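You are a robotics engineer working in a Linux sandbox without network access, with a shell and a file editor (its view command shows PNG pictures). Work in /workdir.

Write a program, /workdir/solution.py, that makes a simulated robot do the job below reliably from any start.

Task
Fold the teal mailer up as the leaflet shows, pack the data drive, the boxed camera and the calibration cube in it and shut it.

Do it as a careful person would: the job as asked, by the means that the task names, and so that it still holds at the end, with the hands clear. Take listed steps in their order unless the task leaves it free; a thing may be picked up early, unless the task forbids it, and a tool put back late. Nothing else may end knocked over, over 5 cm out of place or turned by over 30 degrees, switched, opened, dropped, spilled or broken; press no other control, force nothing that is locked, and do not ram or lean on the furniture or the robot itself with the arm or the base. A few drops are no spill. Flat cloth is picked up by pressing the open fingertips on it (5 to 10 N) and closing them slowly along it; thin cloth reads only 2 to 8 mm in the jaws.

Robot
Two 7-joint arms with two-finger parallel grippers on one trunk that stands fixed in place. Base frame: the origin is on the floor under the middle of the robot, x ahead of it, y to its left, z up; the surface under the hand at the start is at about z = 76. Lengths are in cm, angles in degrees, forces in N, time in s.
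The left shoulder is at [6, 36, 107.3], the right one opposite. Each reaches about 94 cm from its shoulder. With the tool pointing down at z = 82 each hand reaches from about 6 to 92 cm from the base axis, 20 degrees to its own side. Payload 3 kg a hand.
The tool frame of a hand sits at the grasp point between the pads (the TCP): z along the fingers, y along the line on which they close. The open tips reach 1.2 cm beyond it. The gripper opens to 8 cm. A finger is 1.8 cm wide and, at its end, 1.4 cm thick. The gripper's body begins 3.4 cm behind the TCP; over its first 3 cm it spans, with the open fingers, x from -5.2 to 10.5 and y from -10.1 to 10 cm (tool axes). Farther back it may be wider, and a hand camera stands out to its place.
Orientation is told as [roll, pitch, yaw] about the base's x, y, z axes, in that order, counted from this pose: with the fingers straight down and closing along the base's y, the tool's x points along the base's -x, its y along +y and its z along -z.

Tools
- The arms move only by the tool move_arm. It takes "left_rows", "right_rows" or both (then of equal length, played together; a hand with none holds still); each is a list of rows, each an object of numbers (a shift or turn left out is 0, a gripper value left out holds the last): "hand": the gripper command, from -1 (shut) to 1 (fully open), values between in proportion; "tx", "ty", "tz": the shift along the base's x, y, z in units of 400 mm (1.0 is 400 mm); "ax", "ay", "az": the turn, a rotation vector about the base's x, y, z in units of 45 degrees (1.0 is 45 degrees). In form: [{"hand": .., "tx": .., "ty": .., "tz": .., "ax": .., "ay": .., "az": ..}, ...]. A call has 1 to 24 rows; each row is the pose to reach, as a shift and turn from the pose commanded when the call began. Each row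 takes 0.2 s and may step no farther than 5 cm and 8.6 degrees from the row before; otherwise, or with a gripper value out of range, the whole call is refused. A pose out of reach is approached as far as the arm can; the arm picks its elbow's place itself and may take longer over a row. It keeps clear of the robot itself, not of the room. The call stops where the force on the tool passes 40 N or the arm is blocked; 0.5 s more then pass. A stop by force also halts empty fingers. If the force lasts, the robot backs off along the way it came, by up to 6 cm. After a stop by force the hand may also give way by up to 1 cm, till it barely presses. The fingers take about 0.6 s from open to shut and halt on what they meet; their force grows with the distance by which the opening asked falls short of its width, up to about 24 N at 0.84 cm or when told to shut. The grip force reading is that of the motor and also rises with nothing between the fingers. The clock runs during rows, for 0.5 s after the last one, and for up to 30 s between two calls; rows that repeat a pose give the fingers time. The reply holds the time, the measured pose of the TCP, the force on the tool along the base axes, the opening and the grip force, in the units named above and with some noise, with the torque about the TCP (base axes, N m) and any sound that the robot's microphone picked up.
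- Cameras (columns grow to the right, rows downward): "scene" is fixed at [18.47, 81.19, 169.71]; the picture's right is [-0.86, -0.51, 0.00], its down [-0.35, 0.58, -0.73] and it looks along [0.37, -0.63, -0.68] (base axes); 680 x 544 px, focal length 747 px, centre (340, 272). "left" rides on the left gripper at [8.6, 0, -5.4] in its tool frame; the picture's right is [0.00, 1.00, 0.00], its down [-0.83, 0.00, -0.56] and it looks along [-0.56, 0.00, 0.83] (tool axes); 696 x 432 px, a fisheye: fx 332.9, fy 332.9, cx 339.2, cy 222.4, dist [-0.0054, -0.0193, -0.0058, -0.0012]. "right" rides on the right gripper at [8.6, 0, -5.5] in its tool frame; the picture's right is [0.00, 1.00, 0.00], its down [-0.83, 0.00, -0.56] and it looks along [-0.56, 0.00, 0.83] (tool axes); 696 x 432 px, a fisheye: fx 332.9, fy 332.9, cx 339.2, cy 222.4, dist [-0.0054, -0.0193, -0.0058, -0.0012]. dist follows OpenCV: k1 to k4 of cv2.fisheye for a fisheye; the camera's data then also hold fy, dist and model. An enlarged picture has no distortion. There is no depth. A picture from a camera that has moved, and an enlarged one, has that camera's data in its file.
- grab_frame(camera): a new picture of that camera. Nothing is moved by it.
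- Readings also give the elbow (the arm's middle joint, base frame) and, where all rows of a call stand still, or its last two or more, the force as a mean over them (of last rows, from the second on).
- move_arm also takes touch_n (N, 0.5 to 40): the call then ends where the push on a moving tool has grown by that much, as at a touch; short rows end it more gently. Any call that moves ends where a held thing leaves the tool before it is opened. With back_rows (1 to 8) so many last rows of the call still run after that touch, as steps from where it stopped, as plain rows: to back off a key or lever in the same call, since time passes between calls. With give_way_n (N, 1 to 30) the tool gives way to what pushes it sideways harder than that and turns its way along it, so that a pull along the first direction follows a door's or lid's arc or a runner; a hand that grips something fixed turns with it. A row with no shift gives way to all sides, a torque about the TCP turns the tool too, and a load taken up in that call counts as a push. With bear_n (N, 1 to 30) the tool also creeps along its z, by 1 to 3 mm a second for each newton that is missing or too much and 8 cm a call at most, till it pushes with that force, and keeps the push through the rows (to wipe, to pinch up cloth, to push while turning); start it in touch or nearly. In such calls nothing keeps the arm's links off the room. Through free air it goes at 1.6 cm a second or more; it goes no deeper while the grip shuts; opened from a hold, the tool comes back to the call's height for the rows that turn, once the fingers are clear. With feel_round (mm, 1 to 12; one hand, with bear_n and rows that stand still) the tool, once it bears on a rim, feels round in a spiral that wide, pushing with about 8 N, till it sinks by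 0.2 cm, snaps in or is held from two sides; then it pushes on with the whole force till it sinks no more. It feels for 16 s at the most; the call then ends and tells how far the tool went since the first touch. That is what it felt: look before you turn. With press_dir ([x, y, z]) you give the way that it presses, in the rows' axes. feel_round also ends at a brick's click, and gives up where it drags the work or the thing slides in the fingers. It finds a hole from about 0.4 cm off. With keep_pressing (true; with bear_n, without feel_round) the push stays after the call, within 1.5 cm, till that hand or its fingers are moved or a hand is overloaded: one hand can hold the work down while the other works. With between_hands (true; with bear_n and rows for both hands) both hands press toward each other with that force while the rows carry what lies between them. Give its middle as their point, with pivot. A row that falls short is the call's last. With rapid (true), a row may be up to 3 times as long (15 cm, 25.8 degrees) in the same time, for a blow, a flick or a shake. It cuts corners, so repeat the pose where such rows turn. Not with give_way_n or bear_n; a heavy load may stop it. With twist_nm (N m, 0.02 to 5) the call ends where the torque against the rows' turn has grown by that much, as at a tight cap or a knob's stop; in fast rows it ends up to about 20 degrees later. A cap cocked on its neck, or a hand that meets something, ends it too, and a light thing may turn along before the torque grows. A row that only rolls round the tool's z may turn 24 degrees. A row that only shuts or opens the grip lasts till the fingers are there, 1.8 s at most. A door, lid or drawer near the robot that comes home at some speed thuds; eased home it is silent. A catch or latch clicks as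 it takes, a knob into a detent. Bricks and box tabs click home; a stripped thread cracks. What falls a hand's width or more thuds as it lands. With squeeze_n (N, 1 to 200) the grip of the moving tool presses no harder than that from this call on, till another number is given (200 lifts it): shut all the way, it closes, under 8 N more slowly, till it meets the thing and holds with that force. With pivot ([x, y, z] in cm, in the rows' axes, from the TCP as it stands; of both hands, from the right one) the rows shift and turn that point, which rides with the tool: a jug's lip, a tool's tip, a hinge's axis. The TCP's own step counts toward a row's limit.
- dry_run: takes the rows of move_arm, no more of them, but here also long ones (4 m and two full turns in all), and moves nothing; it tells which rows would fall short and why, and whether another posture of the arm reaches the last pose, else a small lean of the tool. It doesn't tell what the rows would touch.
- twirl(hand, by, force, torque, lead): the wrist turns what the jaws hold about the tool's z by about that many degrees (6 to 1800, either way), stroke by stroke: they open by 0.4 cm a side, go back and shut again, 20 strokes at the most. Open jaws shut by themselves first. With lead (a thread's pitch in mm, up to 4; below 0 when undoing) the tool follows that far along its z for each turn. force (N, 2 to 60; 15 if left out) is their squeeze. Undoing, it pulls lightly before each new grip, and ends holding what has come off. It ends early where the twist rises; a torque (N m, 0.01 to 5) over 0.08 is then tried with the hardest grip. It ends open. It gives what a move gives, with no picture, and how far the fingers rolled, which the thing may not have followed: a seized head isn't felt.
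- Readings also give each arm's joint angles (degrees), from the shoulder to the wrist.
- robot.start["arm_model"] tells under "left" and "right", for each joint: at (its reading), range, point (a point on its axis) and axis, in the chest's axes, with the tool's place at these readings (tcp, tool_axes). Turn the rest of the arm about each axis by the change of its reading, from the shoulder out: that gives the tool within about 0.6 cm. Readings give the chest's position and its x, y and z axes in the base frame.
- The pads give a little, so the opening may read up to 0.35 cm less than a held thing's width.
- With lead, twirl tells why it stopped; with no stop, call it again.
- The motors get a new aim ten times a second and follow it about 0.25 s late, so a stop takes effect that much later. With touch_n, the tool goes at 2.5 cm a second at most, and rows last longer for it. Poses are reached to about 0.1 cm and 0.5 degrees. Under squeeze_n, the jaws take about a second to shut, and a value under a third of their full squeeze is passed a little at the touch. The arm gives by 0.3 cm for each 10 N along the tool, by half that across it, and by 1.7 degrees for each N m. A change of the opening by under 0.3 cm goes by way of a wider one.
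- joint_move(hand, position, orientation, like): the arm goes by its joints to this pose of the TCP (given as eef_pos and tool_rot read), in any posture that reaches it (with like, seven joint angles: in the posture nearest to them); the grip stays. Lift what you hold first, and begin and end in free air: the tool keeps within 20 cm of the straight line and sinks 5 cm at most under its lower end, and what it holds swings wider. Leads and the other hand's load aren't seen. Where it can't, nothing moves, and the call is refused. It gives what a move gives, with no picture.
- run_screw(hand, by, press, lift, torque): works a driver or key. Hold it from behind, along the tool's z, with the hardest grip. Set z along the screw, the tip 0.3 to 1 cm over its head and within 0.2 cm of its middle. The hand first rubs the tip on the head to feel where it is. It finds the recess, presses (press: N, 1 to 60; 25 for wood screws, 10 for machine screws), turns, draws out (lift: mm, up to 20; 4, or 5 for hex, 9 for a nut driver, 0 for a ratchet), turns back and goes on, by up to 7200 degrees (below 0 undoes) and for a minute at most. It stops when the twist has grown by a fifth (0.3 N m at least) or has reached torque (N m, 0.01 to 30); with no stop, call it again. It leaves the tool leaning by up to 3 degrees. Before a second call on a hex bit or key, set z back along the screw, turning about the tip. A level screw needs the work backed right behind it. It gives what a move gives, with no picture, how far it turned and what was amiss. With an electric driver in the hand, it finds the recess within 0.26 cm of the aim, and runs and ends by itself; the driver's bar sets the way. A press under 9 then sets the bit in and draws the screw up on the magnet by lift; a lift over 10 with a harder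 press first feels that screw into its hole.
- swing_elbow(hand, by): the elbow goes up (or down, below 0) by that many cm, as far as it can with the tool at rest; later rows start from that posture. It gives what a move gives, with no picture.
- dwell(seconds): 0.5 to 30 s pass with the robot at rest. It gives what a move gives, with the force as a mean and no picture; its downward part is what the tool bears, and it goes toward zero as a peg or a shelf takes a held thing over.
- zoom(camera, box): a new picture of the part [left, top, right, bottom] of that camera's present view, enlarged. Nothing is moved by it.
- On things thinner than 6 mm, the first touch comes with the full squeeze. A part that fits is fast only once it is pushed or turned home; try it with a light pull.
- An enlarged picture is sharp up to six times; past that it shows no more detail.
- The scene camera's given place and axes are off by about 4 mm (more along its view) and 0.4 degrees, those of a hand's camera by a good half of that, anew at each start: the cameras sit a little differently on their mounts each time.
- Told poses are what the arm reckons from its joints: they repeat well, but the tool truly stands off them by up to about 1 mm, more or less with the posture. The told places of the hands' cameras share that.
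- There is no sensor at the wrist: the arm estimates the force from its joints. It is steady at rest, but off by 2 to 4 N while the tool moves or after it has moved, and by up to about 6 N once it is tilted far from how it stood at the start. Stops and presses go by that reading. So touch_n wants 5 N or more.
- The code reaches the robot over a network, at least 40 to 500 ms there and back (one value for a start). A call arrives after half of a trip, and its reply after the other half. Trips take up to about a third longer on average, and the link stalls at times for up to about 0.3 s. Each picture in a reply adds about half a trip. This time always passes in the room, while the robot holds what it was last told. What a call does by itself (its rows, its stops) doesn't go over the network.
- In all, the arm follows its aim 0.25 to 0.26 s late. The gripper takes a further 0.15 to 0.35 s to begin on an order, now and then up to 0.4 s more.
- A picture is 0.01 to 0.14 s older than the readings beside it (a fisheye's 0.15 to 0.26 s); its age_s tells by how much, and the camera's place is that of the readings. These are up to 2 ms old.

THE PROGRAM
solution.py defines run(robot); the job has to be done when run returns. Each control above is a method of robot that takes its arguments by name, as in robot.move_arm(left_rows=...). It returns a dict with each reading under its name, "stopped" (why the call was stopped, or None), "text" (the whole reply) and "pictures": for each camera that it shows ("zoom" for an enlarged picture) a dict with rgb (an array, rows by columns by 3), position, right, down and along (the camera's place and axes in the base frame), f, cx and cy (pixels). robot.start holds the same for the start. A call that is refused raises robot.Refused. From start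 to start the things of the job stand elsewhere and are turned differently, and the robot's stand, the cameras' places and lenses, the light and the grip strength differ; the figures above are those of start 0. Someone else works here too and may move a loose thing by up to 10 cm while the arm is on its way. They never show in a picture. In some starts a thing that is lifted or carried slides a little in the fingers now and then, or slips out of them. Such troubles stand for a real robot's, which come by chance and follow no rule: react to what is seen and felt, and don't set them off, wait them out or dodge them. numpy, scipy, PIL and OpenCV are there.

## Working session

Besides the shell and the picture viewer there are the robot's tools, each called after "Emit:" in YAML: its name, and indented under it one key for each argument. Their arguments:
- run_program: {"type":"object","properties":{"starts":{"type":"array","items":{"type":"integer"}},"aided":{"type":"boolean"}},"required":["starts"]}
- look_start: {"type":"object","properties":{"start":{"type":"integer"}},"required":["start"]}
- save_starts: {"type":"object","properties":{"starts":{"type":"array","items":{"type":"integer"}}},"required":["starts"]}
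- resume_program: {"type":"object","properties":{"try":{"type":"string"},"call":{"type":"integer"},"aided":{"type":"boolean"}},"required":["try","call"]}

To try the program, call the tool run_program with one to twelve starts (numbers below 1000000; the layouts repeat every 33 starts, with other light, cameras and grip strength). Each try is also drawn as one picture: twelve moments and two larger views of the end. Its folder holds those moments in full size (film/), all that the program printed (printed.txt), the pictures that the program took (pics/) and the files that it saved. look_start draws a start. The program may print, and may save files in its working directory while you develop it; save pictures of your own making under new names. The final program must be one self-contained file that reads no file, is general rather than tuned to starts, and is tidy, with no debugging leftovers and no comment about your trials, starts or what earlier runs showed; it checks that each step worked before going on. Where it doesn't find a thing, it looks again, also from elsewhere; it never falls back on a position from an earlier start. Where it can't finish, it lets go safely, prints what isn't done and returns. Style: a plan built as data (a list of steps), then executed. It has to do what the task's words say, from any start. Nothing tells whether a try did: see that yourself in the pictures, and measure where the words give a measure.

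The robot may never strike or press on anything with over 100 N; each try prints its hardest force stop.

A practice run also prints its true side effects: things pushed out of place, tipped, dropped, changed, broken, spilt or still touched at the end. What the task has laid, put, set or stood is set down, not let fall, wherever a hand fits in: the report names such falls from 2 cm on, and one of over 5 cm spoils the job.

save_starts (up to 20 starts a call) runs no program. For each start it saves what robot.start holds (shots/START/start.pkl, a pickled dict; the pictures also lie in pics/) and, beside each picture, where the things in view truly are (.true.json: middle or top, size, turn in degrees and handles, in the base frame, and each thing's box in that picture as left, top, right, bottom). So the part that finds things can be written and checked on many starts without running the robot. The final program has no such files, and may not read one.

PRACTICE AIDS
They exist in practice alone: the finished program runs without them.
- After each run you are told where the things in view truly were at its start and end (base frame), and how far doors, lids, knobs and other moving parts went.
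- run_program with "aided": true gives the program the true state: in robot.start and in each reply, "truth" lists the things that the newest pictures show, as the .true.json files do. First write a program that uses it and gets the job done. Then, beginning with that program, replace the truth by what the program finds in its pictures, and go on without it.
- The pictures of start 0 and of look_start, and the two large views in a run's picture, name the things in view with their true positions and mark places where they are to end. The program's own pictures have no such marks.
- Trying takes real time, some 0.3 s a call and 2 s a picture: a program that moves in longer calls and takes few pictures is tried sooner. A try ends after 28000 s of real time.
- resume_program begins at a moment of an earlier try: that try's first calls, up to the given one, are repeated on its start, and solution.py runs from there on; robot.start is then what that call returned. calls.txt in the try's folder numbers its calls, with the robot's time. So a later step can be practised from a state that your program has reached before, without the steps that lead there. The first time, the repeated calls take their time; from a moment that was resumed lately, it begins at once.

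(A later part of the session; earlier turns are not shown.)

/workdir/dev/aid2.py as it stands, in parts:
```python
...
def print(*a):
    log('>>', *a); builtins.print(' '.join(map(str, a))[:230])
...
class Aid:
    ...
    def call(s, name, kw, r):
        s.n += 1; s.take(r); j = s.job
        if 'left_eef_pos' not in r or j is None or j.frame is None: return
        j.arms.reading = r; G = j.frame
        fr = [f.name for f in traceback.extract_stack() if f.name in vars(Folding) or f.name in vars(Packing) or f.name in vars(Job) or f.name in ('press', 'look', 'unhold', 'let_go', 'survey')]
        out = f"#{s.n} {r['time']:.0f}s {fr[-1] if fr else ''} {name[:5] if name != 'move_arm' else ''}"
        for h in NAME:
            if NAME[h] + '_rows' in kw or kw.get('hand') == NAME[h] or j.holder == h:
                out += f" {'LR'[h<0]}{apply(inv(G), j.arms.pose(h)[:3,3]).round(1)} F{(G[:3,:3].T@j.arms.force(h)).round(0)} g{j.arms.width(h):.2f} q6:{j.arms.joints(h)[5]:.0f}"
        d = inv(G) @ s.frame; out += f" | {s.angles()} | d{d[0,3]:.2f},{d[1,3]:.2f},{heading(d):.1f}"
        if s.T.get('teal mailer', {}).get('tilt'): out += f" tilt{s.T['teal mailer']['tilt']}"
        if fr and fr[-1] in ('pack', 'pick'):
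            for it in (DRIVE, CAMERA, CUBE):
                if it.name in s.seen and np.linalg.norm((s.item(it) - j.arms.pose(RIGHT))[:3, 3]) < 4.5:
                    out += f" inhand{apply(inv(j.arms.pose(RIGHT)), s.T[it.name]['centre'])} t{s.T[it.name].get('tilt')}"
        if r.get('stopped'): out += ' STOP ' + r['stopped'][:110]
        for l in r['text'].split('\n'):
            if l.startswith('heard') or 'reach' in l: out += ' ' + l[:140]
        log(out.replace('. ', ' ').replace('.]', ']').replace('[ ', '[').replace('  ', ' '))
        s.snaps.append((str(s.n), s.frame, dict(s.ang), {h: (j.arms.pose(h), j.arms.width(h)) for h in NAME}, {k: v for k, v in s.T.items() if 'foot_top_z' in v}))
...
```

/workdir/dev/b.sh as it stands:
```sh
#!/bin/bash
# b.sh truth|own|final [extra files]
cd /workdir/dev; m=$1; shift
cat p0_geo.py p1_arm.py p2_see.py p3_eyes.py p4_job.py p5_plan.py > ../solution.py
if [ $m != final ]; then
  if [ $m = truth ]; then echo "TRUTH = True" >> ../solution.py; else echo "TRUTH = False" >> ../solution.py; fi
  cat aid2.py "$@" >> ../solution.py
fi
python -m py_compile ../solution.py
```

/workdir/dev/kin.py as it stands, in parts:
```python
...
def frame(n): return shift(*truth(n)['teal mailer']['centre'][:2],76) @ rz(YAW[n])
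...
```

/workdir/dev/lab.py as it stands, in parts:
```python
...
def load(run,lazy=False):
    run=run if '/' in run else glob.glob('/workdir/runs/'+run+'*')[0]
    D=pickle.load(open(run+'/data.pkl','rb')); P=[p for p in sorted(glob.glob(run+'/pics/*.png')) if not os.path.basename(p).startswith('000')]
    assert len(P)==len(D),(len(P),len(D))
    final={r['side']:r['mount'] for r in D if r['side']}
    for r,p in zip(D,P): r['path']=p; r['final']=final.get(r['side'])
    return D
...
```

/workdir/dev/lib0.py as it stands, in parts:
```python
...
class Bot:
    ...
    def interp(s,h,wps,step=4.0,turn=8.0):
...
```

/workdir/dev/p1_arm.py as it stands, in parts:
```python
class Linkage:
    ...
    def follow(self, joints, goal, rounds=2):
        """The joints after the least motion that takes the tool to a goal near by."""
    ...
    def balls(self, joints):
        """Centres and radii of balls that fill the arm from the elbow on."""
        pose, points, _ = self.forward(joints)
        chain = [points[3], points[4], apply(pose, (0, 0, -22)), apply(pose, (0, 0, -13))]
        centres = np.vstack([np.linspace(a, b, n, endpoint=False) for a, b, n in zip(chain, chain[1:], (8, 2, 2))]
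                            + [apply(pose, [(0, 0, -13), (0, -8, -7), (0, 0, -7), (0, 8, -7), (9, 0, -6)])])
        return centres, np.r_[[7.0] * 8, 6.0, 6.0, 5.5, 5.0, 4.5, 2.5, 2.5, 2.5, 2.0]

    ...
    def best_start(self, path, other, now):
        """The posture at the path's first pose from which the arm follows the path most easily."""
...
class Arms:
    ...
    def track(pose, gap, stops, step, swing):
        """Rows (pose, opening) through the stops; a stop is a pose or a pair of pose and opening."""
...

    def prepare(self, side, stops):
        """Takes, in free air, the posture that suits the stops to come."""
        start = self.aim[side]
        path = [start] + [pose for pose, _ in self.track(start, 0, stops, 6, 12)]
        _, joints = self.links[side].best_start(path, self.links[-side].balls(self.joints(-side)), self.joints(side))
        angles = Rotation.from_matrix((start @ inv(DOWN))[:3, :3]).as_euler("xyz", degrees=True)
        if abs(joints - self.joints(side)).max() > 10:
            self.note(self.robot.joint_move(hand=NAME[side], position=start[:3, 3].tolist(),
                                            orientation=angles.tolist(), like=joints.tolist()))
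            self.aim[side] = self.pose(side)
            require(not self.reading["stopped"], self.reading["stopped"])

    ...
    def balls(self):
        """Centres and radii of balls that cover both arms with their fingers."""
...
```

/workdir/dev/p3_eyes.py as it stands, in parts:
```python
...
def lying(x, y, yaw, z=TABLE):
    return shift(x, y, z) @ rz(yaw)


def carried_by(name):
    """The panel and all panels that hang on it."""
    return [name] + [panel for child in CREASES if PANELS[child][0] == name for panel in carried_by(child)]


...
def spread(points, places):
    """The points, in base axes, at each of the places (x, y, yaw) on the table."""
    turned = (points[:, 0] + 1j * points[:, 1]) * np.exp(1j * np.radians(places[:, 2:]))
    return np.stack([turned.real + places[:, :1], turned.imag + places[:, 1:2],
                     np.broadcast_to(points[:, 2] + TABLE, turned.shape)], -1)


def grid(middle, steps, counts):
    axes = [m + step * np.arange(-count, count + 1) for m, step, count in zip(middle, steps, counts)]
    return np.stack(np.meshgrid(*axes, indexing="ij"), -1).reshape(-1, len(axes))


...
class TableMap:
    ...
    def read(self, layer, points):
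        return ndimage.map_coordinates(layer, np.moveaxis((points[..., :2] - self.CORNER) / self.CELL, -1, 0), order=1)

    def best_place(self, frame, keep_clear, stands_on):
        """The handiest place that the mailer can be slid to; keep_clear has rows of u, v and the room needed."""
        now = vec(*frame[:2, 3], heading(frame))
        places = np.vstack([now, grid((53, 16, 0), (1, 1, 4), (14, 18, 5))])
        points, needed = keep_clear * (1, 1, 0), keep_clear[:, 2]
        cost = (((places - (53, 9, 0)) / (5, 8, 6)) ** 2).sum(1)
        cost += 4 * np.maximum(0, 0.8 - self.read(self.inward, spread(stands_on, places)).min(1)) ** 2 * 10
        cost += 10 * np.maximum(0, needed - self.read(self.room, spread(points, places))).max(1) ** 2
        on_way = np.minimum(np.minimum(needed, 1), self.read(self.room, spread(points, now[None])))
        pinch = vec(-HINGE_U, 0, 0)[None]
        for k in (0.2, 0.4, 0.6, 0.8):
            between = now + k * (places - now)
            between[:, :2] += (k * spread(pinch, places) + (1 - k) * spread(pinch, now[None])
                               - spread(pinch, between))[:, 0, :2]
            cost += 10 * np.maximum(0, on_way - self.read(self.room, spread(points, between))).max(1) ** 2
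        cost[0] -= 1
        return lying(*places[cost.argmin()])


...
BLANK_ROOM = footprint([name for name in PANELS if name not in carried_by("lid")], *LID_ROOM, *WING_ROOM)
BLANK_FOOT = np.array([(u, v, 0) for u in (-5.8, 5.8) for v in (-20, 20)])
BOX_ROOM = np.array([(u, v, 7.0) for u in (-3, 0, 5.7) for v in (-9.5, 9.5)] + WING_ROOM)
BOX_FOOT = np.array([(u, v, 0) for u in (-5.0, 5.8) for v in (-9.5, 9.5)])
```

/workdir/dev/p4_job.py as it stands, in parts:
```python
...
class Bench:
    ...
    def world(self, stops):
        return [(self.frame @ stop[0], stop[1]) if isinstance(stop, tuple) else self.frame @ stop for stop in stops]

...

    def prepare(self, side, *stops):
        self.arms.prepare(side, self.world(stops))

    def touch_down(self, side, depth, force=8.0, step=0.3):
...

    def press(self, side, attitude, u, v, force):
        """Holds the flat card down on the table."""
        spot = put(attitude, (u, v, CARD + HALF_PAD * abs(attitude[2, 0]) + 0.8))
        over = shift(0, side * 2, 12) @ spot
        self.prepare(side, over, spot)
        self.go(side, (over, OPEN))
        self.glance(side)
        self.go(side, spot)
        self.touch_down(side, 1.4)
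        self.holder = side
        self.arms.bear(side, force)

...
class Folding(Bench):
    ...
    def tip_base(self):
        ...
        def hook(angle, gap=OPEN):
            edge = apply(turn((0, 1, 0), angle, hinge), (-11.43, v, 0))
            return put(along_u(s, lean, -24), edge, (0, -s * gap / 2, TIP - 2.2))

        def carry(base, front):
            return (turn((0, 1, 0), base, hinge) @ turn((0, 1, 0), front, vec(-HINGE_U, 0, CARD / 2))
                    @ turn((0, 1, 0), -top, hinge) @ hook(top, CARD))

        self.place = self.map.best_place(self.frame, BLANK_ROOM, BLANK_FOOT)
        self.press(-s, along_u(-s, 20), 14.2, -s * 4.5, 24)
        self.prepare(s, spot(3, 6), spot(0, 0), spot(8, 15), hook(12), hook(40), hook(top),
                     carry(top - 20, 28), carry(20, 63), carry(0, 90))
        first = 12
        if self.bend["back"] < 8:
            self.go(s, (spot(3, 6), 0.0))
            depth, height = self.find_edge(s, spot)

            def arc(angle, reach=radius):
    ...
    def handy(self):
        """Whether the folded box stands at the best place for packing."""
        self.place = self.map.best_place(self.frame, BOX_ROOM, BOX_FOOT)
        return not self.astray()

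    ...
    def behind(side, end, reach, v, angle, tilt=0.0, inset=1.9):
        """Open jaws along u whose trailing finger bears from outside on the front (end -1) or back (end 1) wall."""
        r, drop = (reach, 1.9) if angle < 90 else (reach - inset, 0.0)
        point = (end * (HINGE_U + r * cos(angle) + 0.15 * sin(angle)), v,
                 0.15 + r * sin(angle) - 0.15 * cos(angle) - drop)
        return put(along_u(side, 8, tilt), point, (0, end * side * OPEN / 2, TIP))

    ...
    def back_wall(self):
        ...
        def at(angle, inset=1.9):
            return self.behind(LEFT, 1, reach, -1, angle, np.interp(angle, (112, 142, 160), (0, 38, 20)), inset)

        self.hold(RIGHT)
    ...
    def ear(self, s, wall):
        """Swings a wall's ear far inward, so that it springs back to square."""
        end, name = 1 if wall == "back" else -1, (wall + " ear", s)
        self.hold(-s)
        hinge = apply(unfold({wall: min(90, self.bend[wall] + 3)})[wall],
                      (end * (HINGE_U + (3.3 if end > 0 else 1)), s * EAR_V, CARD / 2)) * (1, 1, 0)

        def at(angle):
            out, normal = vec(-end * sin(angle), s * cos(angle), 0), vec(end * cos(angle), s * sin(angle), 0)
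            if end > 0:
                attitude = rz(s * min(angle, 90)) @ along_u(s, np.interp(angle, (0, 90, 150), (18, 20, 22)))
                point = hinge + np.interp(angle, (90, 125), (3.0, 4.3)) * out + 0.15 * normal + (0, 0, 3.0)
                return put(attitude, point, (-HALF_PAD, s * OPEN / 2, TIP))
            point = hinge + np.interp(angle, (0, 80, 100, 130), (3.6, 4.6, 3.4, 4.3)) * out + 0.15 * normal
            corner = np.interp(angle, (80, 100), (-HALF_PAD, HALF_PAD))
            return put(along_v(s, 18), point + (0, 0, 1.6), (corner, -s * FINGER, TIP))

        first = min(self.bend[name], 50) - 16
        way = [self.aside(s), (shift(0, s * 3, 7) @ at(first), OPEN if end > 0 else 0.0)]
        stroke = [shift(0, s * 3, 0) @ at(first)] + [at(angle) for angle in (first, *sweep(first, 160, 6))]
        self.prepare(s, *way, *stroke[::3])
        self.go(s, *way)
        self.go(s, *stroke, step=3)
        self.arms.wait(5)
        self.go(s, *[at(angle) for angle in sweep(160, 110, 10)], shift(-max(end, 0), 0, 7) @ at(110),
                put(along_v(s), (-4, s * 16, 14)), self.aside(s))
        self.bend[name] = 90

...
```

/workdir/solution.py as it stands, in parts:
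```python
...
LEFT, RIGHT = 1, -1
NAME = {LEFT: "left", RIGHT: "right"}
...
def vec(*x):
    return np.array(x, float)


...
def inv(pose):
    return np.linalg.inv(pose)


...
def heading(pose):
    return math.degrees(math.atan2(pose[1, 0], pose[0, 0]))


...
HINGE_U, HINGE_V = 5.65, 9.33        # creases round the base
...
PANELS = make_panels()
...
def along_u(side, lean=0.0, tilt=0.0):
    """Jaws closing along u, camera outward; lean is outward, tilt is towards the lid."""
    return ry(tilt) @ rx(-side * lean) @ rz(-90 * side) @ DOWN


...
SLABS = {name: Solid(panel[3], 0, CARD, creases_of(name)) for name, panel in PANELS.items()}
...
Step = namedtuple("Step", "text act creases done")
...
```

View /tmp/m.png

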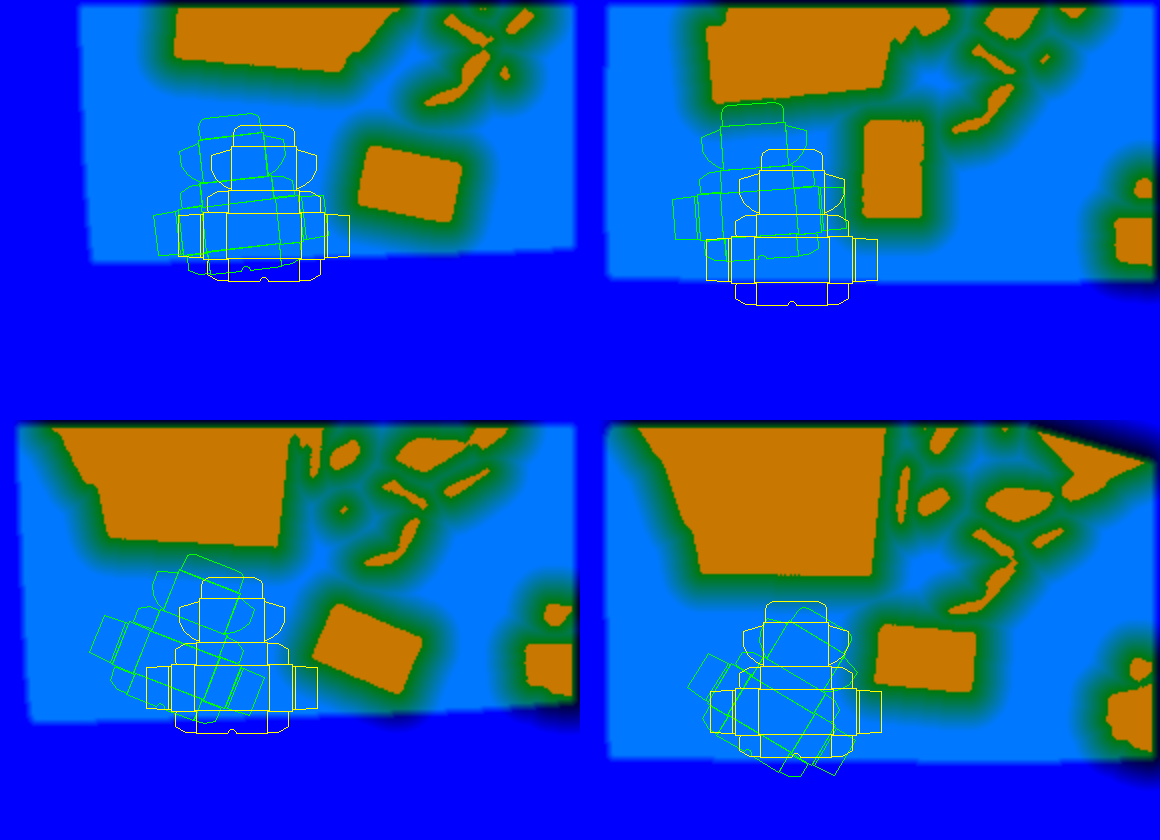

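```bash
cd /workdir/dev; awk '/===== stand the front/,/===== stand the back/' ../runs/062_start17/log.txt | cut -c1-200; awk '/===== stand the front/,/===== stand the back/' ../runs/062_start6/log.txt | cut -c1-200;  cat > /tmp/a.py <<'E'
import pickle,numpy as np
for run in ('062_start12','062_start1','062_start6','062_start17'):
    S=pickle.load(open(f'/workdir/runs/{run}/snaps.pkl','rb')); last=None
    for n,F,ang,hands,T in S:
        t=T.get('post tray')
        if t:
            c=(t['centre'],t['yaw'])
            if last is None or np.abs(np.subtract(c[0],last[0])).max()>0.11 or c[1]!=last[1]: print(run,n,c); last=c
E
python /tmp/a.py
```

```text
===== stand the front wall up
#60 108s unhold L[-0.3 18.5 2.8] F[-0 -0 -1] g8.00 q6:23 | F=51 B=29 | d-0.21,0.07,-0.2
#61 109s unhold L[-0.2 18.4 8.8] F[-1 1 0] g8.00 q6:28 | F=51 B=29 | d-0.21,0.07,-0.2
#62 111s unhold L[-2 27.1 23.2] F[1 1 -0] g8.00 q6:48 | F=51 B=29 | d-0.21,0.07,-0.2
#63 114s unhold L[3 11.5 37.9] F[-1 -0 -0] g8.00 q6:68 | F?51 B?29 | d-0.17,0.10,-0.0
#66 118s press R[ 0.1 -20.3 14.5] F[0 -1 -1] g8.00 q6:56 | F=51 B=29 | d-0.13,-0.00,-0.0
#67 119s press R[ 0.1 -20.3 14.5] F[1 -2 -0] g8.00 q6:56 | F=51 B=29 | d-0.13,-0.00,-0.0
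#69 121s press R[ 0 -18.3  2.5] F[-2 -0 0] g8.00 q6:48 | F=51 B=29 | d-0.13,-0.00,-0.0
#70 122s press R[ 0 -18.3  1.7] F[-1 1 0] g8.00 q6:47 | F=51 B=29 | d-0.13,-0.00,-0.0 STOP stopped in row 5 (right hand): the force on the tool changed by as much as was asked; the commanded pose now 
#71 124s press R[ 0 -18.3  1.6] F[-5 -5 20] g8.00 q6:47 | F=51 B=29 | d-0.13,-0.00,-0.0
#72 129s front_wall joint L[3.1 11.4 37.9] F[-0 0 2] g8.00 q6:84 R[ 0 -18.3  1.6] F[-5 -4 21] g8.00 q6:47 | F=51 B=29 | d-0.13,-0.00,-0.0
#73 131s front_wall L[-6.5 -3.4 9.7] F[-0 -0 1] g8.00 q6:50 R[ 0.1 -18.3  1.6] F[-3 -3 20] g8.00 q6:47 | F=51 B=29 | d-0.10,-0.01,-0.2
#74 137s front_wall L[1.5 -3.3 4.1] F[-2 3 9] g8.00 q6:50 R[ 0.2 -18.2  1.6] F[1 -0 21] g8.00 q6:46 | F=136 B=29 | d0.66,0.09,-2.3
#75 138s front_wall L[1.4 -3.4 3.5] F[-3 2 20] g8.00 q6:50 R[ 0.2 -18.2  1.6] F[2 -1 20] g8.00 q6:46 | F=141 B=29 Lfe=-7 Rfe=-7 | d0.66,0.09,-2.3
#76 147s front_wall dwell R[ 0.2 -18.2  1.6] F[1 -1 20] g8.00 q6:46 | F=145 B=29 Lfe=-18 Rfe=-18 | d0.66,0.09,-2.3
#77 151s front_wall L[-8  8.1 19.1] F[-1 0 1] g8.00 q6:59 R[ 0.2 -18.2  1.6] F[1 -1 19] g8.00 q6:46 | F=86 B=29 Lfe=-6 Rfe=-6 | d0.63,0.07,-2.1
#78 153s look L[3 11.5 37.8] F[-1 1 1] g8.00 q6:83 R[ 0.2 -18.2  1.6] F[1 -0 20] g8.00 q6:46 | F=86 B=29 Lfe?-6 Rfe=-6 | d0.66,0.09,-2.2
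---- True at [53.85  9.11] -2.1 err 0.11,0.13,0.5 true F=86 B=29 Lfe?-6 Rfe=-6 || est F=85 B=29 []
===== stand the back wall up
===== stand the front wall up
#60 120s front_wall joint L[2.7 11.5 37.8] F[-1 1 3] g7.99 q6:77 R[-0.3 -18.4  1.6] F[-3 -4 21] g7.99 q6:48 | F=51 B=30 | d-0.04,0.02,0.2
#61 123s front_wall L[-6.5 -3.4 9.6] F[-1 3 1] g7.99 q6:35 R[-0.3 -18.4  1.6] F[-4 -3 20] g7.99 q6:48 | F=51 B=30 | d-0.05,0.03,0.3
#62 128s front_wall L[1.5 -3.4 4 ] F[-3 1 6] g7.99 q6:37 R[-0.1 -18.4  1.6] F[2 1 19] g7.99 q6:48 | F=135 B=29 | d0.78,0.07,-1.8
#63 130s front_wall L[1.4 -3.5 3.5] F[-4 1 21] g7.99 q6:37 R[-0.1 -18.4  1.6] F[2 1 19] g7.99 q6:48 | F=140 B=29 Lfe=-6 Rfe=-6 | d0.78,0.07,-1.8
#64 139s front_wall dwell R[-0.1 -18.4  1.6] F[2 1 20] g7.99 q6:48 | F=144 B=29 Lfe=-15 Rfe=-15 | d0.78,0.07,-1.8
#65 143s front_wall L[-8  8.1 19.2] F[1 0 0] g7.99 q6:48 R[-0.1 -18.4  1.6] F[2 -0 19] g7.99 q6:48 | F=85 B=29 | d0.78,0.07,-1.8
#66 145s look L[3 11.4 37.9] F[-0 2 1] g7.99 q6:76 R[-0.1 -18.4  1.6] F[2 1 20] g7.99 q6:48 | F=85 B=29 | d0.76,0.07,-1.7
---- True at [53.06 10.21] -1.8 err 0.13,0.02,-0.3 true F=85 B=29 || est F=84 B=29 []
===== stand the back wall up
062_start12 4 ([76.9, -2.7, 76.6], 89.0)
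062_start12 83 ([76.8, -3.6, 76.6], 93.0)
062_start1 4 ([60.1, -10.7, 76.6], -6.0)
062_start6 4 ([53.1, -28.2, 76.6], 101.0)
062_start17 4 ([61.3, -29.9, 76.6], 110.0)
```

```bash
cd /workdir/dev; grep -E "^#(7[6-9]|8[0-6]) " ../runs/062_start12/log.txt | cut -c1-220; cat view.py | head -60
```

```text
#77 132s unhold L[-0.3 18.3 2.8] F[-2 0 -2] g8.00 q6:22 | F=51 B=29 | d-0.13,-0.09,0.3
#78 133s unhold L[-0.3 18.3 8.8] F[-1 0 -1] g8.00 q6:29 | F=51 B=29 | d-0.15,-0.10,0.2
#79 134s unhold L[-2 27.2 23.2] F[-2 -1 -0] g8.00 q6:53 | F=51 B=29 | d-0.15,-0.10,0.2
#80 136s unhold L[3 11.5 37.9] F[-1 -0 0] g8.00 q6:71 | F?51 B?29 | d-0.11,-0.07,0.3
#83 141s press R[ 0 -20.5 14.4] F[-1 0 -0] g8.00 q6:52 | F=51 B=29 | d-0.10,-0.05,0.3
#84 142s press R[-0.1 -20.4 14.5] F[-1 -0 -1] g8.00 q6:52 | F=51 B=29 | d-0.10,-0.05,0.3
#86 144s press R[-0 -18.4  2.4] F[-0 1 1] g8.00 q6:44 | F=51 B=29 | d-0.10,-0.05,0.3
import sys,pickle
from p0_geo import *
def box(x,y,z): return np.array([(a,b,c) for a in x for b in y for c in z],float)
def hand_parts(w):
    P=[]
    for s in (1,-1):
        g=w/2
        P.append(box((-.88,.88),(s*g,s*(g+1.4)),(-.9,1.2)))
        P.append(np.vstack([box((-.9,.9),(s*(g+.2),s*(g+1.4)),(-.9,)),box((-1.,1.),(s*(g+1.3),s*(g+2.6)),(-2.3,))]))
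        P.append(box((-1.05,1.05),(s*(g+1.3),s*(g+2.6)),(-2.3,-3.4)))
    P.append(np.vstack([box((-1.8,1.8),(-10.1,10.1),(-3.4,)),box((-2.6,2.6),(-10.2,10.2),(-8,-11))]))
    P.append(box((-5.2,-2),(-1.7,1.7),(-4.3,-7.9)))
    P.append(box((8,11),(-1.5,1.5),(-4.7,-8)))
    P.append(np.vstack([box((8.5,9.5),(-.6,.6),(-7,)),box((3,4),(-.6,.6),(-12,))]))
    P.append(box((-3,3),(-8.8,0),(-11,-15)))
    P.append(np.array([(4.4*cos(a),4.4*sin(a),z) for a in range(0,360,30) for z in (-11,-27)]))
    return P
from scipy.spatial import ConvexHull
def render(faces,eye,at,size=(440,380),span=44):
    f=at-eye; f/=np.linalg.norm(f); r=np.cross(f,(0,0,1)) if abs(f[2])<.999 else vec(0,-1,0); r/=np.linalg.norm(r); d=np.cross(f,r); k=size[0]/span
    img=np.full((size[1],size[0],3),235,np.uint8); Z=np.full(img.shape[:2],1e9); ID=np.zeros(img.shape[:2],np.int32); Y,X=np.mgrid[:size[1],:size[0]]
    for i,(P,col,n,gid) in enumerate(faces):
        Q=np.c_[(P-at)@r*k+size[0]/2,(P-at)@d*k+size[1]/2,(P-at)@f]
        nn=vec(n@r/k,n@d/k,n@f)
        if abs(nn[2])<1e-3: continue
        m=np.zeros(img.shape[:2],np.uint8); cv2.fillPoly(m,[(Q[:,:2]*16).astype(np.int32)],1,shift=4); m=m>0
        z=np.clip(Q[0,2]-(nn[0]*(X[m]-Q[0,0])+nn[1]*(Y[m]-Q[0,1]))/nn[2],Q[:,2].min(),Q[:,2].max()); ok=z<Z[m]; idx=(Y[m][ok],X[m][ok])
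        Z[idx]=z[ok]; img[idx]=np.array(col)*(0.55+0.45*abs(n@vec(.35,.5,.79))); ID[idx]=gid
    e=(ID!=np.roll(ID,1,0))|(ID!=np.roll(ID,1,1)); img[e]=20
    return img
def solid(P,col,gid):
    h=ConvexHull(P); return [(P[s],col,e[:3],gid) for s,e in zip(h.simplices,h.equations)]
def scene(F,ang,hands,things):
    faces=[(np.array([(-40,-40,0),(-40,40,0),(40,40,0),(40,-40,0.)]),(230,200,150),vec(0,0,1),0)]; g=1
    for k,T in unfold(ang).items():
        o=np.array(PANELS[k][3]); g+=1
        for z in (0,CARD): faces.append((apply(T,np.c_[o,np.full(len(o),z+0.001)]),(40,170,170) if z else (30,120,130),T[:3,2],g))
        for a,b in zip(o,np.roll(o,1,0)):
            n=vec(a[1]-b[1],b[0]-a[0],0); faces.append((apply(T,[(*a,0),(*b,0),(*b,CARD),(*a,CARD)]),(20,60,60),T[:3,:3]@n/np.linalg.norm(n),g))
    for h,(T,w) in hands.items():
        for P in hand_parts(w): g+=1; faces+=solid(apply(inv(F)@T,P),(240,170,170) if h>0 else (170,170,250),g)
    for k,t in things.items():
        if k in('data drive','boxed camera','calibration cube','post tray'):
            s=np.array(t['size'])/2; c=list(t['centre'])
            if k=='post tray': s[2]=.2; c[2]=76.2
            g+=1; faces+=solid(apply(inv(F)@shift(*c)@rz(t['yaw']),box((-s[0],s[0]),(-s[1],s[1]),(-s[2],s[2]))),{'d':(250,130,30),'b':(40,60,140),'c':(90,90,90),'p':(170,170,170)}[k[0]],g)
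    return faces
if __name__=='__main__':
    S=pickle.load(open(sys.argv[1]+'/snaps.pkl','rb')); views=sys.argv[2]; tags=sys.argv[3:]
    E={'l':vec(0,1,0.02),'r':vec(0,-1,.02),'f':vec(-1,0,.02),'t':vec(0,0,1),'p':vec(-1,.55,.6),'q':vec(-1,-.55,.6)}
    ims=[]
    for tag,F,ang,hands,things in S:
        if tags and tag not in tags: continue
        fc=scene(F,ang,hands,things)
        for v in views:
            at=vec(2,0,10); im=render(fc,at+100*E[v],at); cv2.putText(im,tag,(4,16),0,.55,(200,0,0),2); ims.append(im)
    while len(ims)%3: ims.append(ims[0]*0)
    cv2.imwrite('/tmp/m.png',np.vstack([np.hstack(ims[i:i+3]) for i in range(0,len(ims),3)])[:,:,::-1])
```

```bash
cd /workdir/dev; cat > /tmp/a.py <<'E'
exec(open('/workdir/dev/lab.py').read())
D=load('062_start12')
for r in D[:18]: print(r['n'],r['by'],r['side'],'post tray' in r['seen'],r['things'].get('post tray',{}).get('centre'),r['things'].get('data drive',{}).get('centre'),r['path'][-16:])
E
python /tmp/a.py; grep -E "^#(3[6-9]|[4-7][0-9]) " ../runs/062_start12/log.txt | cut -c1-170 | sed -n '1,50p'
```

```text
1 ['carry_out', 'survey'] 1 True [76.9, -2.7, 76.6] [76.9, -2.7, 77.3] ics/001_left.png
2 ['carry_out', 'survey'] -1 True [76.9, -2.7, 76.6] [76.9, -2.7, 77.3] cs/002_right.png
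3 ['carry_out', 'survey'] None True [76.9, -2.7, 76.6] [76.9, -2.7, 77.3] cs/003_scene.png
6 ['carry_out', 'survey'] 1 True [76.9, -2.7, 76.6] [76.9, -2.7, 77.3] ics/007_left.png
10 ['carry_out', 'survey'] -1 False [76.9, -2.7, 76.6] [76.9, -2.7, 77.3] cs/012_right.png
13 ['carry_out', 'survey'] 1 False [76.9, -2.7, 76.6] [76.9, -2.7, 77.3] ics/016_left.png
14 ['carry_out', 'survey'] -1 False [76.9, -2.7, 76.6] [76.9, -2.7, 77.3] cs/017_right.png
17 ['press', 'glance'] 1 False [76.9, -2.7, 76.6] [76.9, -2.7, 77.3] ics/021_left.png
43 ['carry_out', 'look'] 1 False [76.9, -2.7, 76.6] [76.9, -2.7, 77.3] ics/053_left.png
44 ['carry_out', 'look'] -1 False [76.9, -2.7, 76.6] [76.9, -2.7, 77.3] cs/054_right.png
47 ['press', 'glance'] 1 False [76.9, -2.7, 76.6] [76.9, -2.7, 77.3] ics/058_left.png
67 ['press', 'glance'] 1 False [76.9, -2.7, 76.6] [76.8, -3.6, 77.3] ics/084_left.png
76 ['carry_out', 'look'] -1 False [76.9, -2.7, 76.6] [76.8, -3.6, 77.3] cs/095_right.png
81 ['hold', 'look'] 1 False [76.9, -2.7, 76.6] [76.8, -3.6, 77.3] ics/100_left.png
82 ['hold', 'look'] -1 False [76.9, -2.7, 76.6] [76.8, -3.6, 77.3] cs/101_right.png
85 ['press', 'glance'] -1 True [76.8, -3.6, 76.6] [76.8, -3.6, 77.3] cs/105_right.png
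96 ['carry_out', 'look'] 1 True [76.8, -3.6, 76.6] [76.8, -3.6, 77.3] ics/119_left.png
105 ['carry_out', 'look'] 1 True [76.8, -3.6, 76.6] [76.8, -3.6, 77.3] ics/132_left.png
#36 58s let_go L[14.5 5  1.7] F[-3 -2 24] g8.00 q6:51 | B=48 | d2.02,0.08,0.1 tilt49
#37 60s let_go L[14.2 7.3 6.9] F[-1 -1 -0] g8.00 q6:55 | B=38 Lid=4 | d1.92,-0.01,1.1 tilt45
#38 62s let_go L[14.2 7.3 30 ] F[-1 -1 -1] g8.00 q6:78 | B=36 Lid?4 | d1.91,-0.11,1.1 tilt43
#39 63s let_go R[-1.5 -2.5 14 ] F[-2 0 -1] g8.00 q6:32 | B=34 Lid?4 | d1.91,-0.11,1.1 tilt43
#40 64s let_go R[-4.1 -5 19.9] F[0 1 0] g8.00 q6:30 | B=20 | d-0.44,-2.16,5.1 tilt1
#41 66s let_go R[-4.1 -5.1 30 ] F[-1 1 -0] g8.00 q6:39 | B=20 | d-0.49,-2.14,5.1
#42 67s look L[2.9 11.6 37.8] F[-0 0 0] g8.00 q6:76 R[-5.9 -18  37.9] F[-1 1 0] g8.00 q6:81 | B=20 | d-0.49,-2.15,5.1
#45 72s press L[14.3 6.9 14.6] F[-2 -1 0] g8.00 q6:56 | B=20 | d-0.04,-0.02,0.0
#46 73s press L[14.2 6.9 14.6] F[-1 -1 1] g8.00 q6:56 | B=20 | d-0.04,-0.02,0.0
#48 74s press L[14.2 4.9 2.6] F[-1 -0 -0] g8.00 q6:46 | B=20 | d0.34,0.03,0.1 tilt19
#49 76s press L[14.2 4.9 1.8] F[-1 -0 2] g8.00 q6:46 | B=20 | d0.34,0.03,0.1 tilt20 STOP stopped in row 5 (left hand): the force on the tool changed by as much as was ask
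#50 77s press L[14.2 4.9 1.7] F[-12  0 23] g8.00 q6:46 | B=20 | d0.44,0.02,0.1 tilt20
#51 80s tip_base joint L[14.2 4.9 1.7] F[-12  0 24] g8.00 q6:46 R[-6.7 -15.4 37.9] F[-1 2 1] g8.00 q6:87 | B=20 | d0.44,0.02,0.1 tilt20
#52 85s tip_base L[14.2 4.9 1.7] F[-11  0 24] g8.00 q6:46 R[-7.1 -2.5 4.3] F[-1 1 1] g8.00 q6:25 | B=16 | d0.32,-0.07,0.1 tilt17
#53 88s tip_base L[14.3 4.9 1.7] F[-8 -1 24] g8.00 q6:46 R[2.5 -2.4 16.4] F[-4 1 0] g8.00 q6:44 | F=3 B=64 | d3.36,-0.04,0.1 tilt64
#54 92s tip_base L[14.3 4.9 1.7] F[-8 -0 23] g8.00 q6:46 R[-0.9 -2.4 14.9] F[-2 -0 1] g0.28 q6:37 | B=64 | d3.36,-0.04,0.1 tilt65
#55 92s tip_base L[14.4 4.9 1.7] F[-8 -0 23] g8.00 q6:46 R[-0.9 -2.4 14.9] F[-2 0 1] g0.28 q6:37 | B=64 | d3.36,-0.04,0.1 tilt65
#56 101s tip_base dwell L[14.4 4.9 1.7] F[-8 -1 23] g8.00 q6:46 | B=64 | d3.46,-0.05,0.1 tilt65
#57 103s tip_base L[14.4 4.9 1.7] F[-7 -0 23] g8.00 q6:46 R[-3.5 -2.4 13 ] F[1 1 2] g0.30 q6:42 | F=26 B=46 | d1.95,-0.02,0.1 tilt46
#58 104s tip_base L[14.2 4.9 2.5] F[-1 -1 -1] g8.00 q6:46 | F=26 B=46 | d1.85,-0.00,0.1 tilt46
#59 104s tip_base L[14.2 4.9 3.5] F[-0 0 -2] g8.00 q6:47 | F=26 B=46 | d1.85,-0.00,0.1 tilt46
#60 107s tip_base L[-1.9 27.2 23.2] F[0 1 -0] g8.00 q6:55 | F=27 B=45 | d1.95,-0.02,0.1 tilt46
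#61 111s tip_base R[-5.6 -2.4 5 ] F[-0 -1 3] g0.28 q6:52 | F=89 B=30 | d0.14,0.06,0.3
#62 112s drag R[-5.5 -2.4 5.2] F[-2 -1 2] g0.28 q6:52 | F=88 B=30 | d0.14,0.06,0.1 tilt1
#63 115s drag L[-2 27.2 23.1] F[1 0 -0] g8.00 q6:53 R[-5.6 -2.4 5.2] F[-2 -0 2] g0.28 q6:34 | F=88 B=30 | d0.10,0.00,0.0 tilt1
#64 116s drag R[-5.6 -2.4 5 ] F[-2 -1 2] g0.28 q6:34 | F=89 B=30 | d0.12,-0.05,-0.1
#65 117s press L[0.1 20.4 14.4] F[-2 -0 2] g8.00 q6:38 | F=89 B=30 | d0.07,0.04,-0.2
#66 118s press L[0.1 20.4 14.4] F[-1 -1 0] g8.00 q6:38 | F=89 B=30 | d0.07,0.02,-0.1
#68 120s press L[0 18.3 2.3] F[-1 0 -0] g8.00 q6:21 | F=89 B=29 | d0.07,0.02,-0.1
#69 122s press L[0.1 18.4 1.7] F[0 1 0] g8.00 q6:20 | F=89 B=29 | d0.09,0.00,-0.0 STOP stopped in row 5 (left hand): the force on the tool changed by as much as was asked
#70 123s press L[0.1 18.4 1.6] F[-3 -1 18] g8.00 q6:20 | F=89 B=29 | d0.09,0.00,-0.0
#71 124s drag L[0.1 18.4 1.6] F[-4 -1 21] g8.00 q6:20 R[-5.6 -2.4 5.1] F[-1 -0 1] g8.00 q6:34 | F=51 B=29 | d0.12,0.00,-0.0
#72 125s drag L[0.1 18.4 1.6] F[-4 -0 21] g8.00 q6:20 R[-5.6 -2.4 7 ] F[-1 1 -0] g8.00 q6:35 | F=51 B=29 | d0.12,0.00,-0.0
#73 126s drag L[0.1 18.4 1.6] F[-4 -0 20] g8.00 q6:20 R[-5.7 -2.4 13 ] F[-0 0 -0] g8.00 q6:39 | F=51 B=29 | d0.12,0.00,-0.0
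#74 128s drag L[0.1 18.4 1.6] F[-4 0 21] g8.00 q6:20 R[-2 -27.2 23.1] F[-2 1 1] g8.00 q6:55 | F=51 B=29 | d0.12,-0.01,0.0
#75 130s look L[0.1 18.4 1.6] F[-4 0 20] g8.00 q6:20 R[ 2.9 -11.5 37.8] F[-1 1 0] g8.00 q6:82 | F=51 B=29 | d0.12,-0.01,0.0
#77 132s unhold L[-0.3 18.3 2.8] F[-2 0 -2] g8.00 q6:22 | F=51 B=29 | d-0.13,-0.09,0.3
#78 133s unhold L[-0.3 18.3 8.8] F[-1 0 -1] g8.00 q6:29 | F=51 B=29 | d-0.15,-0.10,0.2
#79 134s unhold L[-2 27.2 23.2] F[-2 -1 -0] g8.00 q6:53 | F=51 B=29 | d-0.15,-0.10,0.2
```

```bash
cd /workdir/dev; python - <<'E'
import re
s=open('p1_arm.py').read()
s=s.replace('''    def prepare(self, side, stops):
        """Takes, in free air, the posture that suits the stops to come."""
        start = self.aim[side]
        path = [start] + [pose for pose, _ in self.track(start, 0, stops, 6, 12)]
        _, joints = self.links[side].best_start(path, self.links[-side].balls(self.joints(-side)), self.joints(side))
''','''    def prepare(self, side, stops, beside=()):
        """Takes, in free air, the posture that suits the stops to come and leaves the other hand room for its own."""
        start, link, now = self.aim[side], self.links[-side], self.joints(-side)
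        path = [start] + [pose for pose, _ in self.track(start, 0, stops, 6, 12)]
        centres, radii = zip(link.balls(now), *[link.balls(link.follow(now, pose, 16)) for pose in beside])
        _, joints = self.links[side].best_start(path, (np.vstack(centres), np.hstack(radii)), self.joints(side))
''')
open('p1_arm.py','w').write(s)
s=open('p4_job.py').read()
s=s.replace('''    def prepare(self, side, *stops):
        self.arms.prepare(side, self.world(stops))
''','''    def prepare(self, side, *stops, beside=()):
        self.arms.prepare(side, self.world(stops), self.world(beside))
''')
s=s.replace("def press(self, side, attitude, u, v, force):","def press(self, side, attitude, u, v, force, beside=()):")
s=s.replace("self.prepare(side, over, spot)\n","self.prepare(side, over, spot, beside=beside)\n")
s=s.replace("self.press(-s, along_u(-s, 20), 14.2, -s * 4.5, 24)","self.press(-s, along_u(-s, 20), 14.2, -s * 4.5, 24, [hook(45), hook(top)])")
s=s.replace('''            return self.behind(LEFT, 1, reach, -1, angle, np.interp(angle, (112, 142, 160), (0, 38, 20)), inset)
''','''            v, tilt = np.interp(angle, (35, 90), (3, -1)), np.interp(angle, (112, 142, 160), (0, 38, 20))
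            return self.behind(LEFT, 1, reach, v, angle, tilt, inset)
''')
s=s.replace("first = min(self.bend[name], 50) - 16\n","first = min(self.bend[name], 50) - (16 if end > 0 else 28)\n")
s=s.replace("self.map.best_place(self.frame, BLANK_ROOM, BLANK_FOOT)","self.map.best_place(self.frame, BLANK)").replace("self.map.best_place(self.frame, BOX_ROOM, BOX_FOOT)","self.map.best_place(self.frame, BOX)")
open('p4_job.py','w').write(s)
s=open('p3_eyes.py').read()
a=s.index('    def best_place(')
s=s[:a]+'''    def best_place(self, frame, needs):
        """The handiest place that meets these needs and that the mailer can be slid to."""
        now = vec(*frame[:2, 3], heading(frame))
        places = np.vstack([now, grid((53, 16, 0), (1, 1, 4), (14, 18, 5))])
        points, needed = needs.room * (1, 1, 0), needs.room[:, 2]
        cost = (((places - (53, 9, 0)) / (5, 8, 6)) ** 2).sum(1)
        cost += 40 * np.maximum(0, 0.8 - self.read(self.inward, spread(needs.feet, places)).min(1)) ** 2
        cost += 10 * np.maximum(0, needed - self.read(self.room, spread(points, places))).max(1) ** 2
        for side, point, distance in needs.reach:
            out = spread(np.array([point]), places)[:, 0, :2] - (SHOULDER[0], side * SHOULDER[1])
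            cost += 4 * np.maximum(0, np.linalg.norm(out, axis=1) - distance) ** 2
        on_way = np.minimum(np.minimum(needed, 1.3), self.read(self.room, spread(points, now[None])))
        pinch, lack = vec(-HINGE_U, 0, 0)[None], 0
        for k in np.arange(1, 8) / 8:
            between = now + k * (places - now)
            between[:, :2] += (k * spread(pinch, places) + (1 - k) * spread(pinch, now[None])
                               - spread(pinch, between))[:, 0, :2]
            lack = np.maximum(lack, (on_way - self.read(self.room, spread(points, between))).max(1))
        cost += 15 * lack ** 2
        cost[0] -= 1
        return lying(*places[cost.argmin()])


# What a place has to offer: points (u, v, radius) with bare table round them, points that must be on the table,
# and points with the farthest that they may be from a shoulder.
Needs = namedtuple("Needs", "room feet reach")
SHOULDER = 6, 36
WING_ROOM = [(6.4, s * 13.0, 7.0) for s in NAME]
LID_ROOM = [(u, s * v, room) for u, v, room in ((25.5, 3, 4.0), (25, 6, 2.0)) for s in NAME]
FLAT_ROOM = [(u, v, 1.8) for name in PANELS if name not in carried_by("lid")
             for u, v, _ in (*SLABS[name].corners[::2], *SLABS[name].points[::10])]
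BLANK = Needs(np.array(FLAT_ROOM + LID_ROOM + WING_ROOM), np.array([(u, v, 0) for u in (-5.8, 5.8) for v in (-20, 20)]),
              [(LEFT, (22.2, 3, 0), 78.0)])
BOX = Needs(np.array([(u, v, 7.0) for u in (-3, 0, 5.7) for v in (-9.5, 9.5)] + WING_ROOM),
            np.array([(u, v, 0) for u in (-5.0, 5.8) for v in (-9.5, 9.5)]), [(RIGHT, (0, 3.4, 0), 79.0)])
'''
open('p3_eyes.py','w').write(s)
s=open('aid2.py').read()
s=s.replace('''        d = inv(G) @ s.frame; out +=''','''        (ca, ra), (cb, rb) = (j.arms.links[h].balls(j.arms.joints(h)) for h in NAME); cl = (np.linalg.norm(ca[:, None] - cb, axis=2) - ra[:, None] - rb).min()
        if cl < 9: out += f" cl{cl:.1f}"
        if 'reach' in r['text']: out += f" q{j.arms.joints(1).round()}{j.arms.joints(-1).round()}"
        d = inv(G) @ s.frame; out +=''')
open('aid2.py','w').write(s)
E
cat > /tmp/survey_only.py <<'E'
_mp = make_plan
def make_plan(job):
    p = _mp(job)
    return [p[0], Step('break', lambda: None, None, lambda: True)]
E
./b.sh own /tmp/survey_only.py; grep -n "BLANK_\|BOX_" ../solution.py
```

```text
(no output)
```

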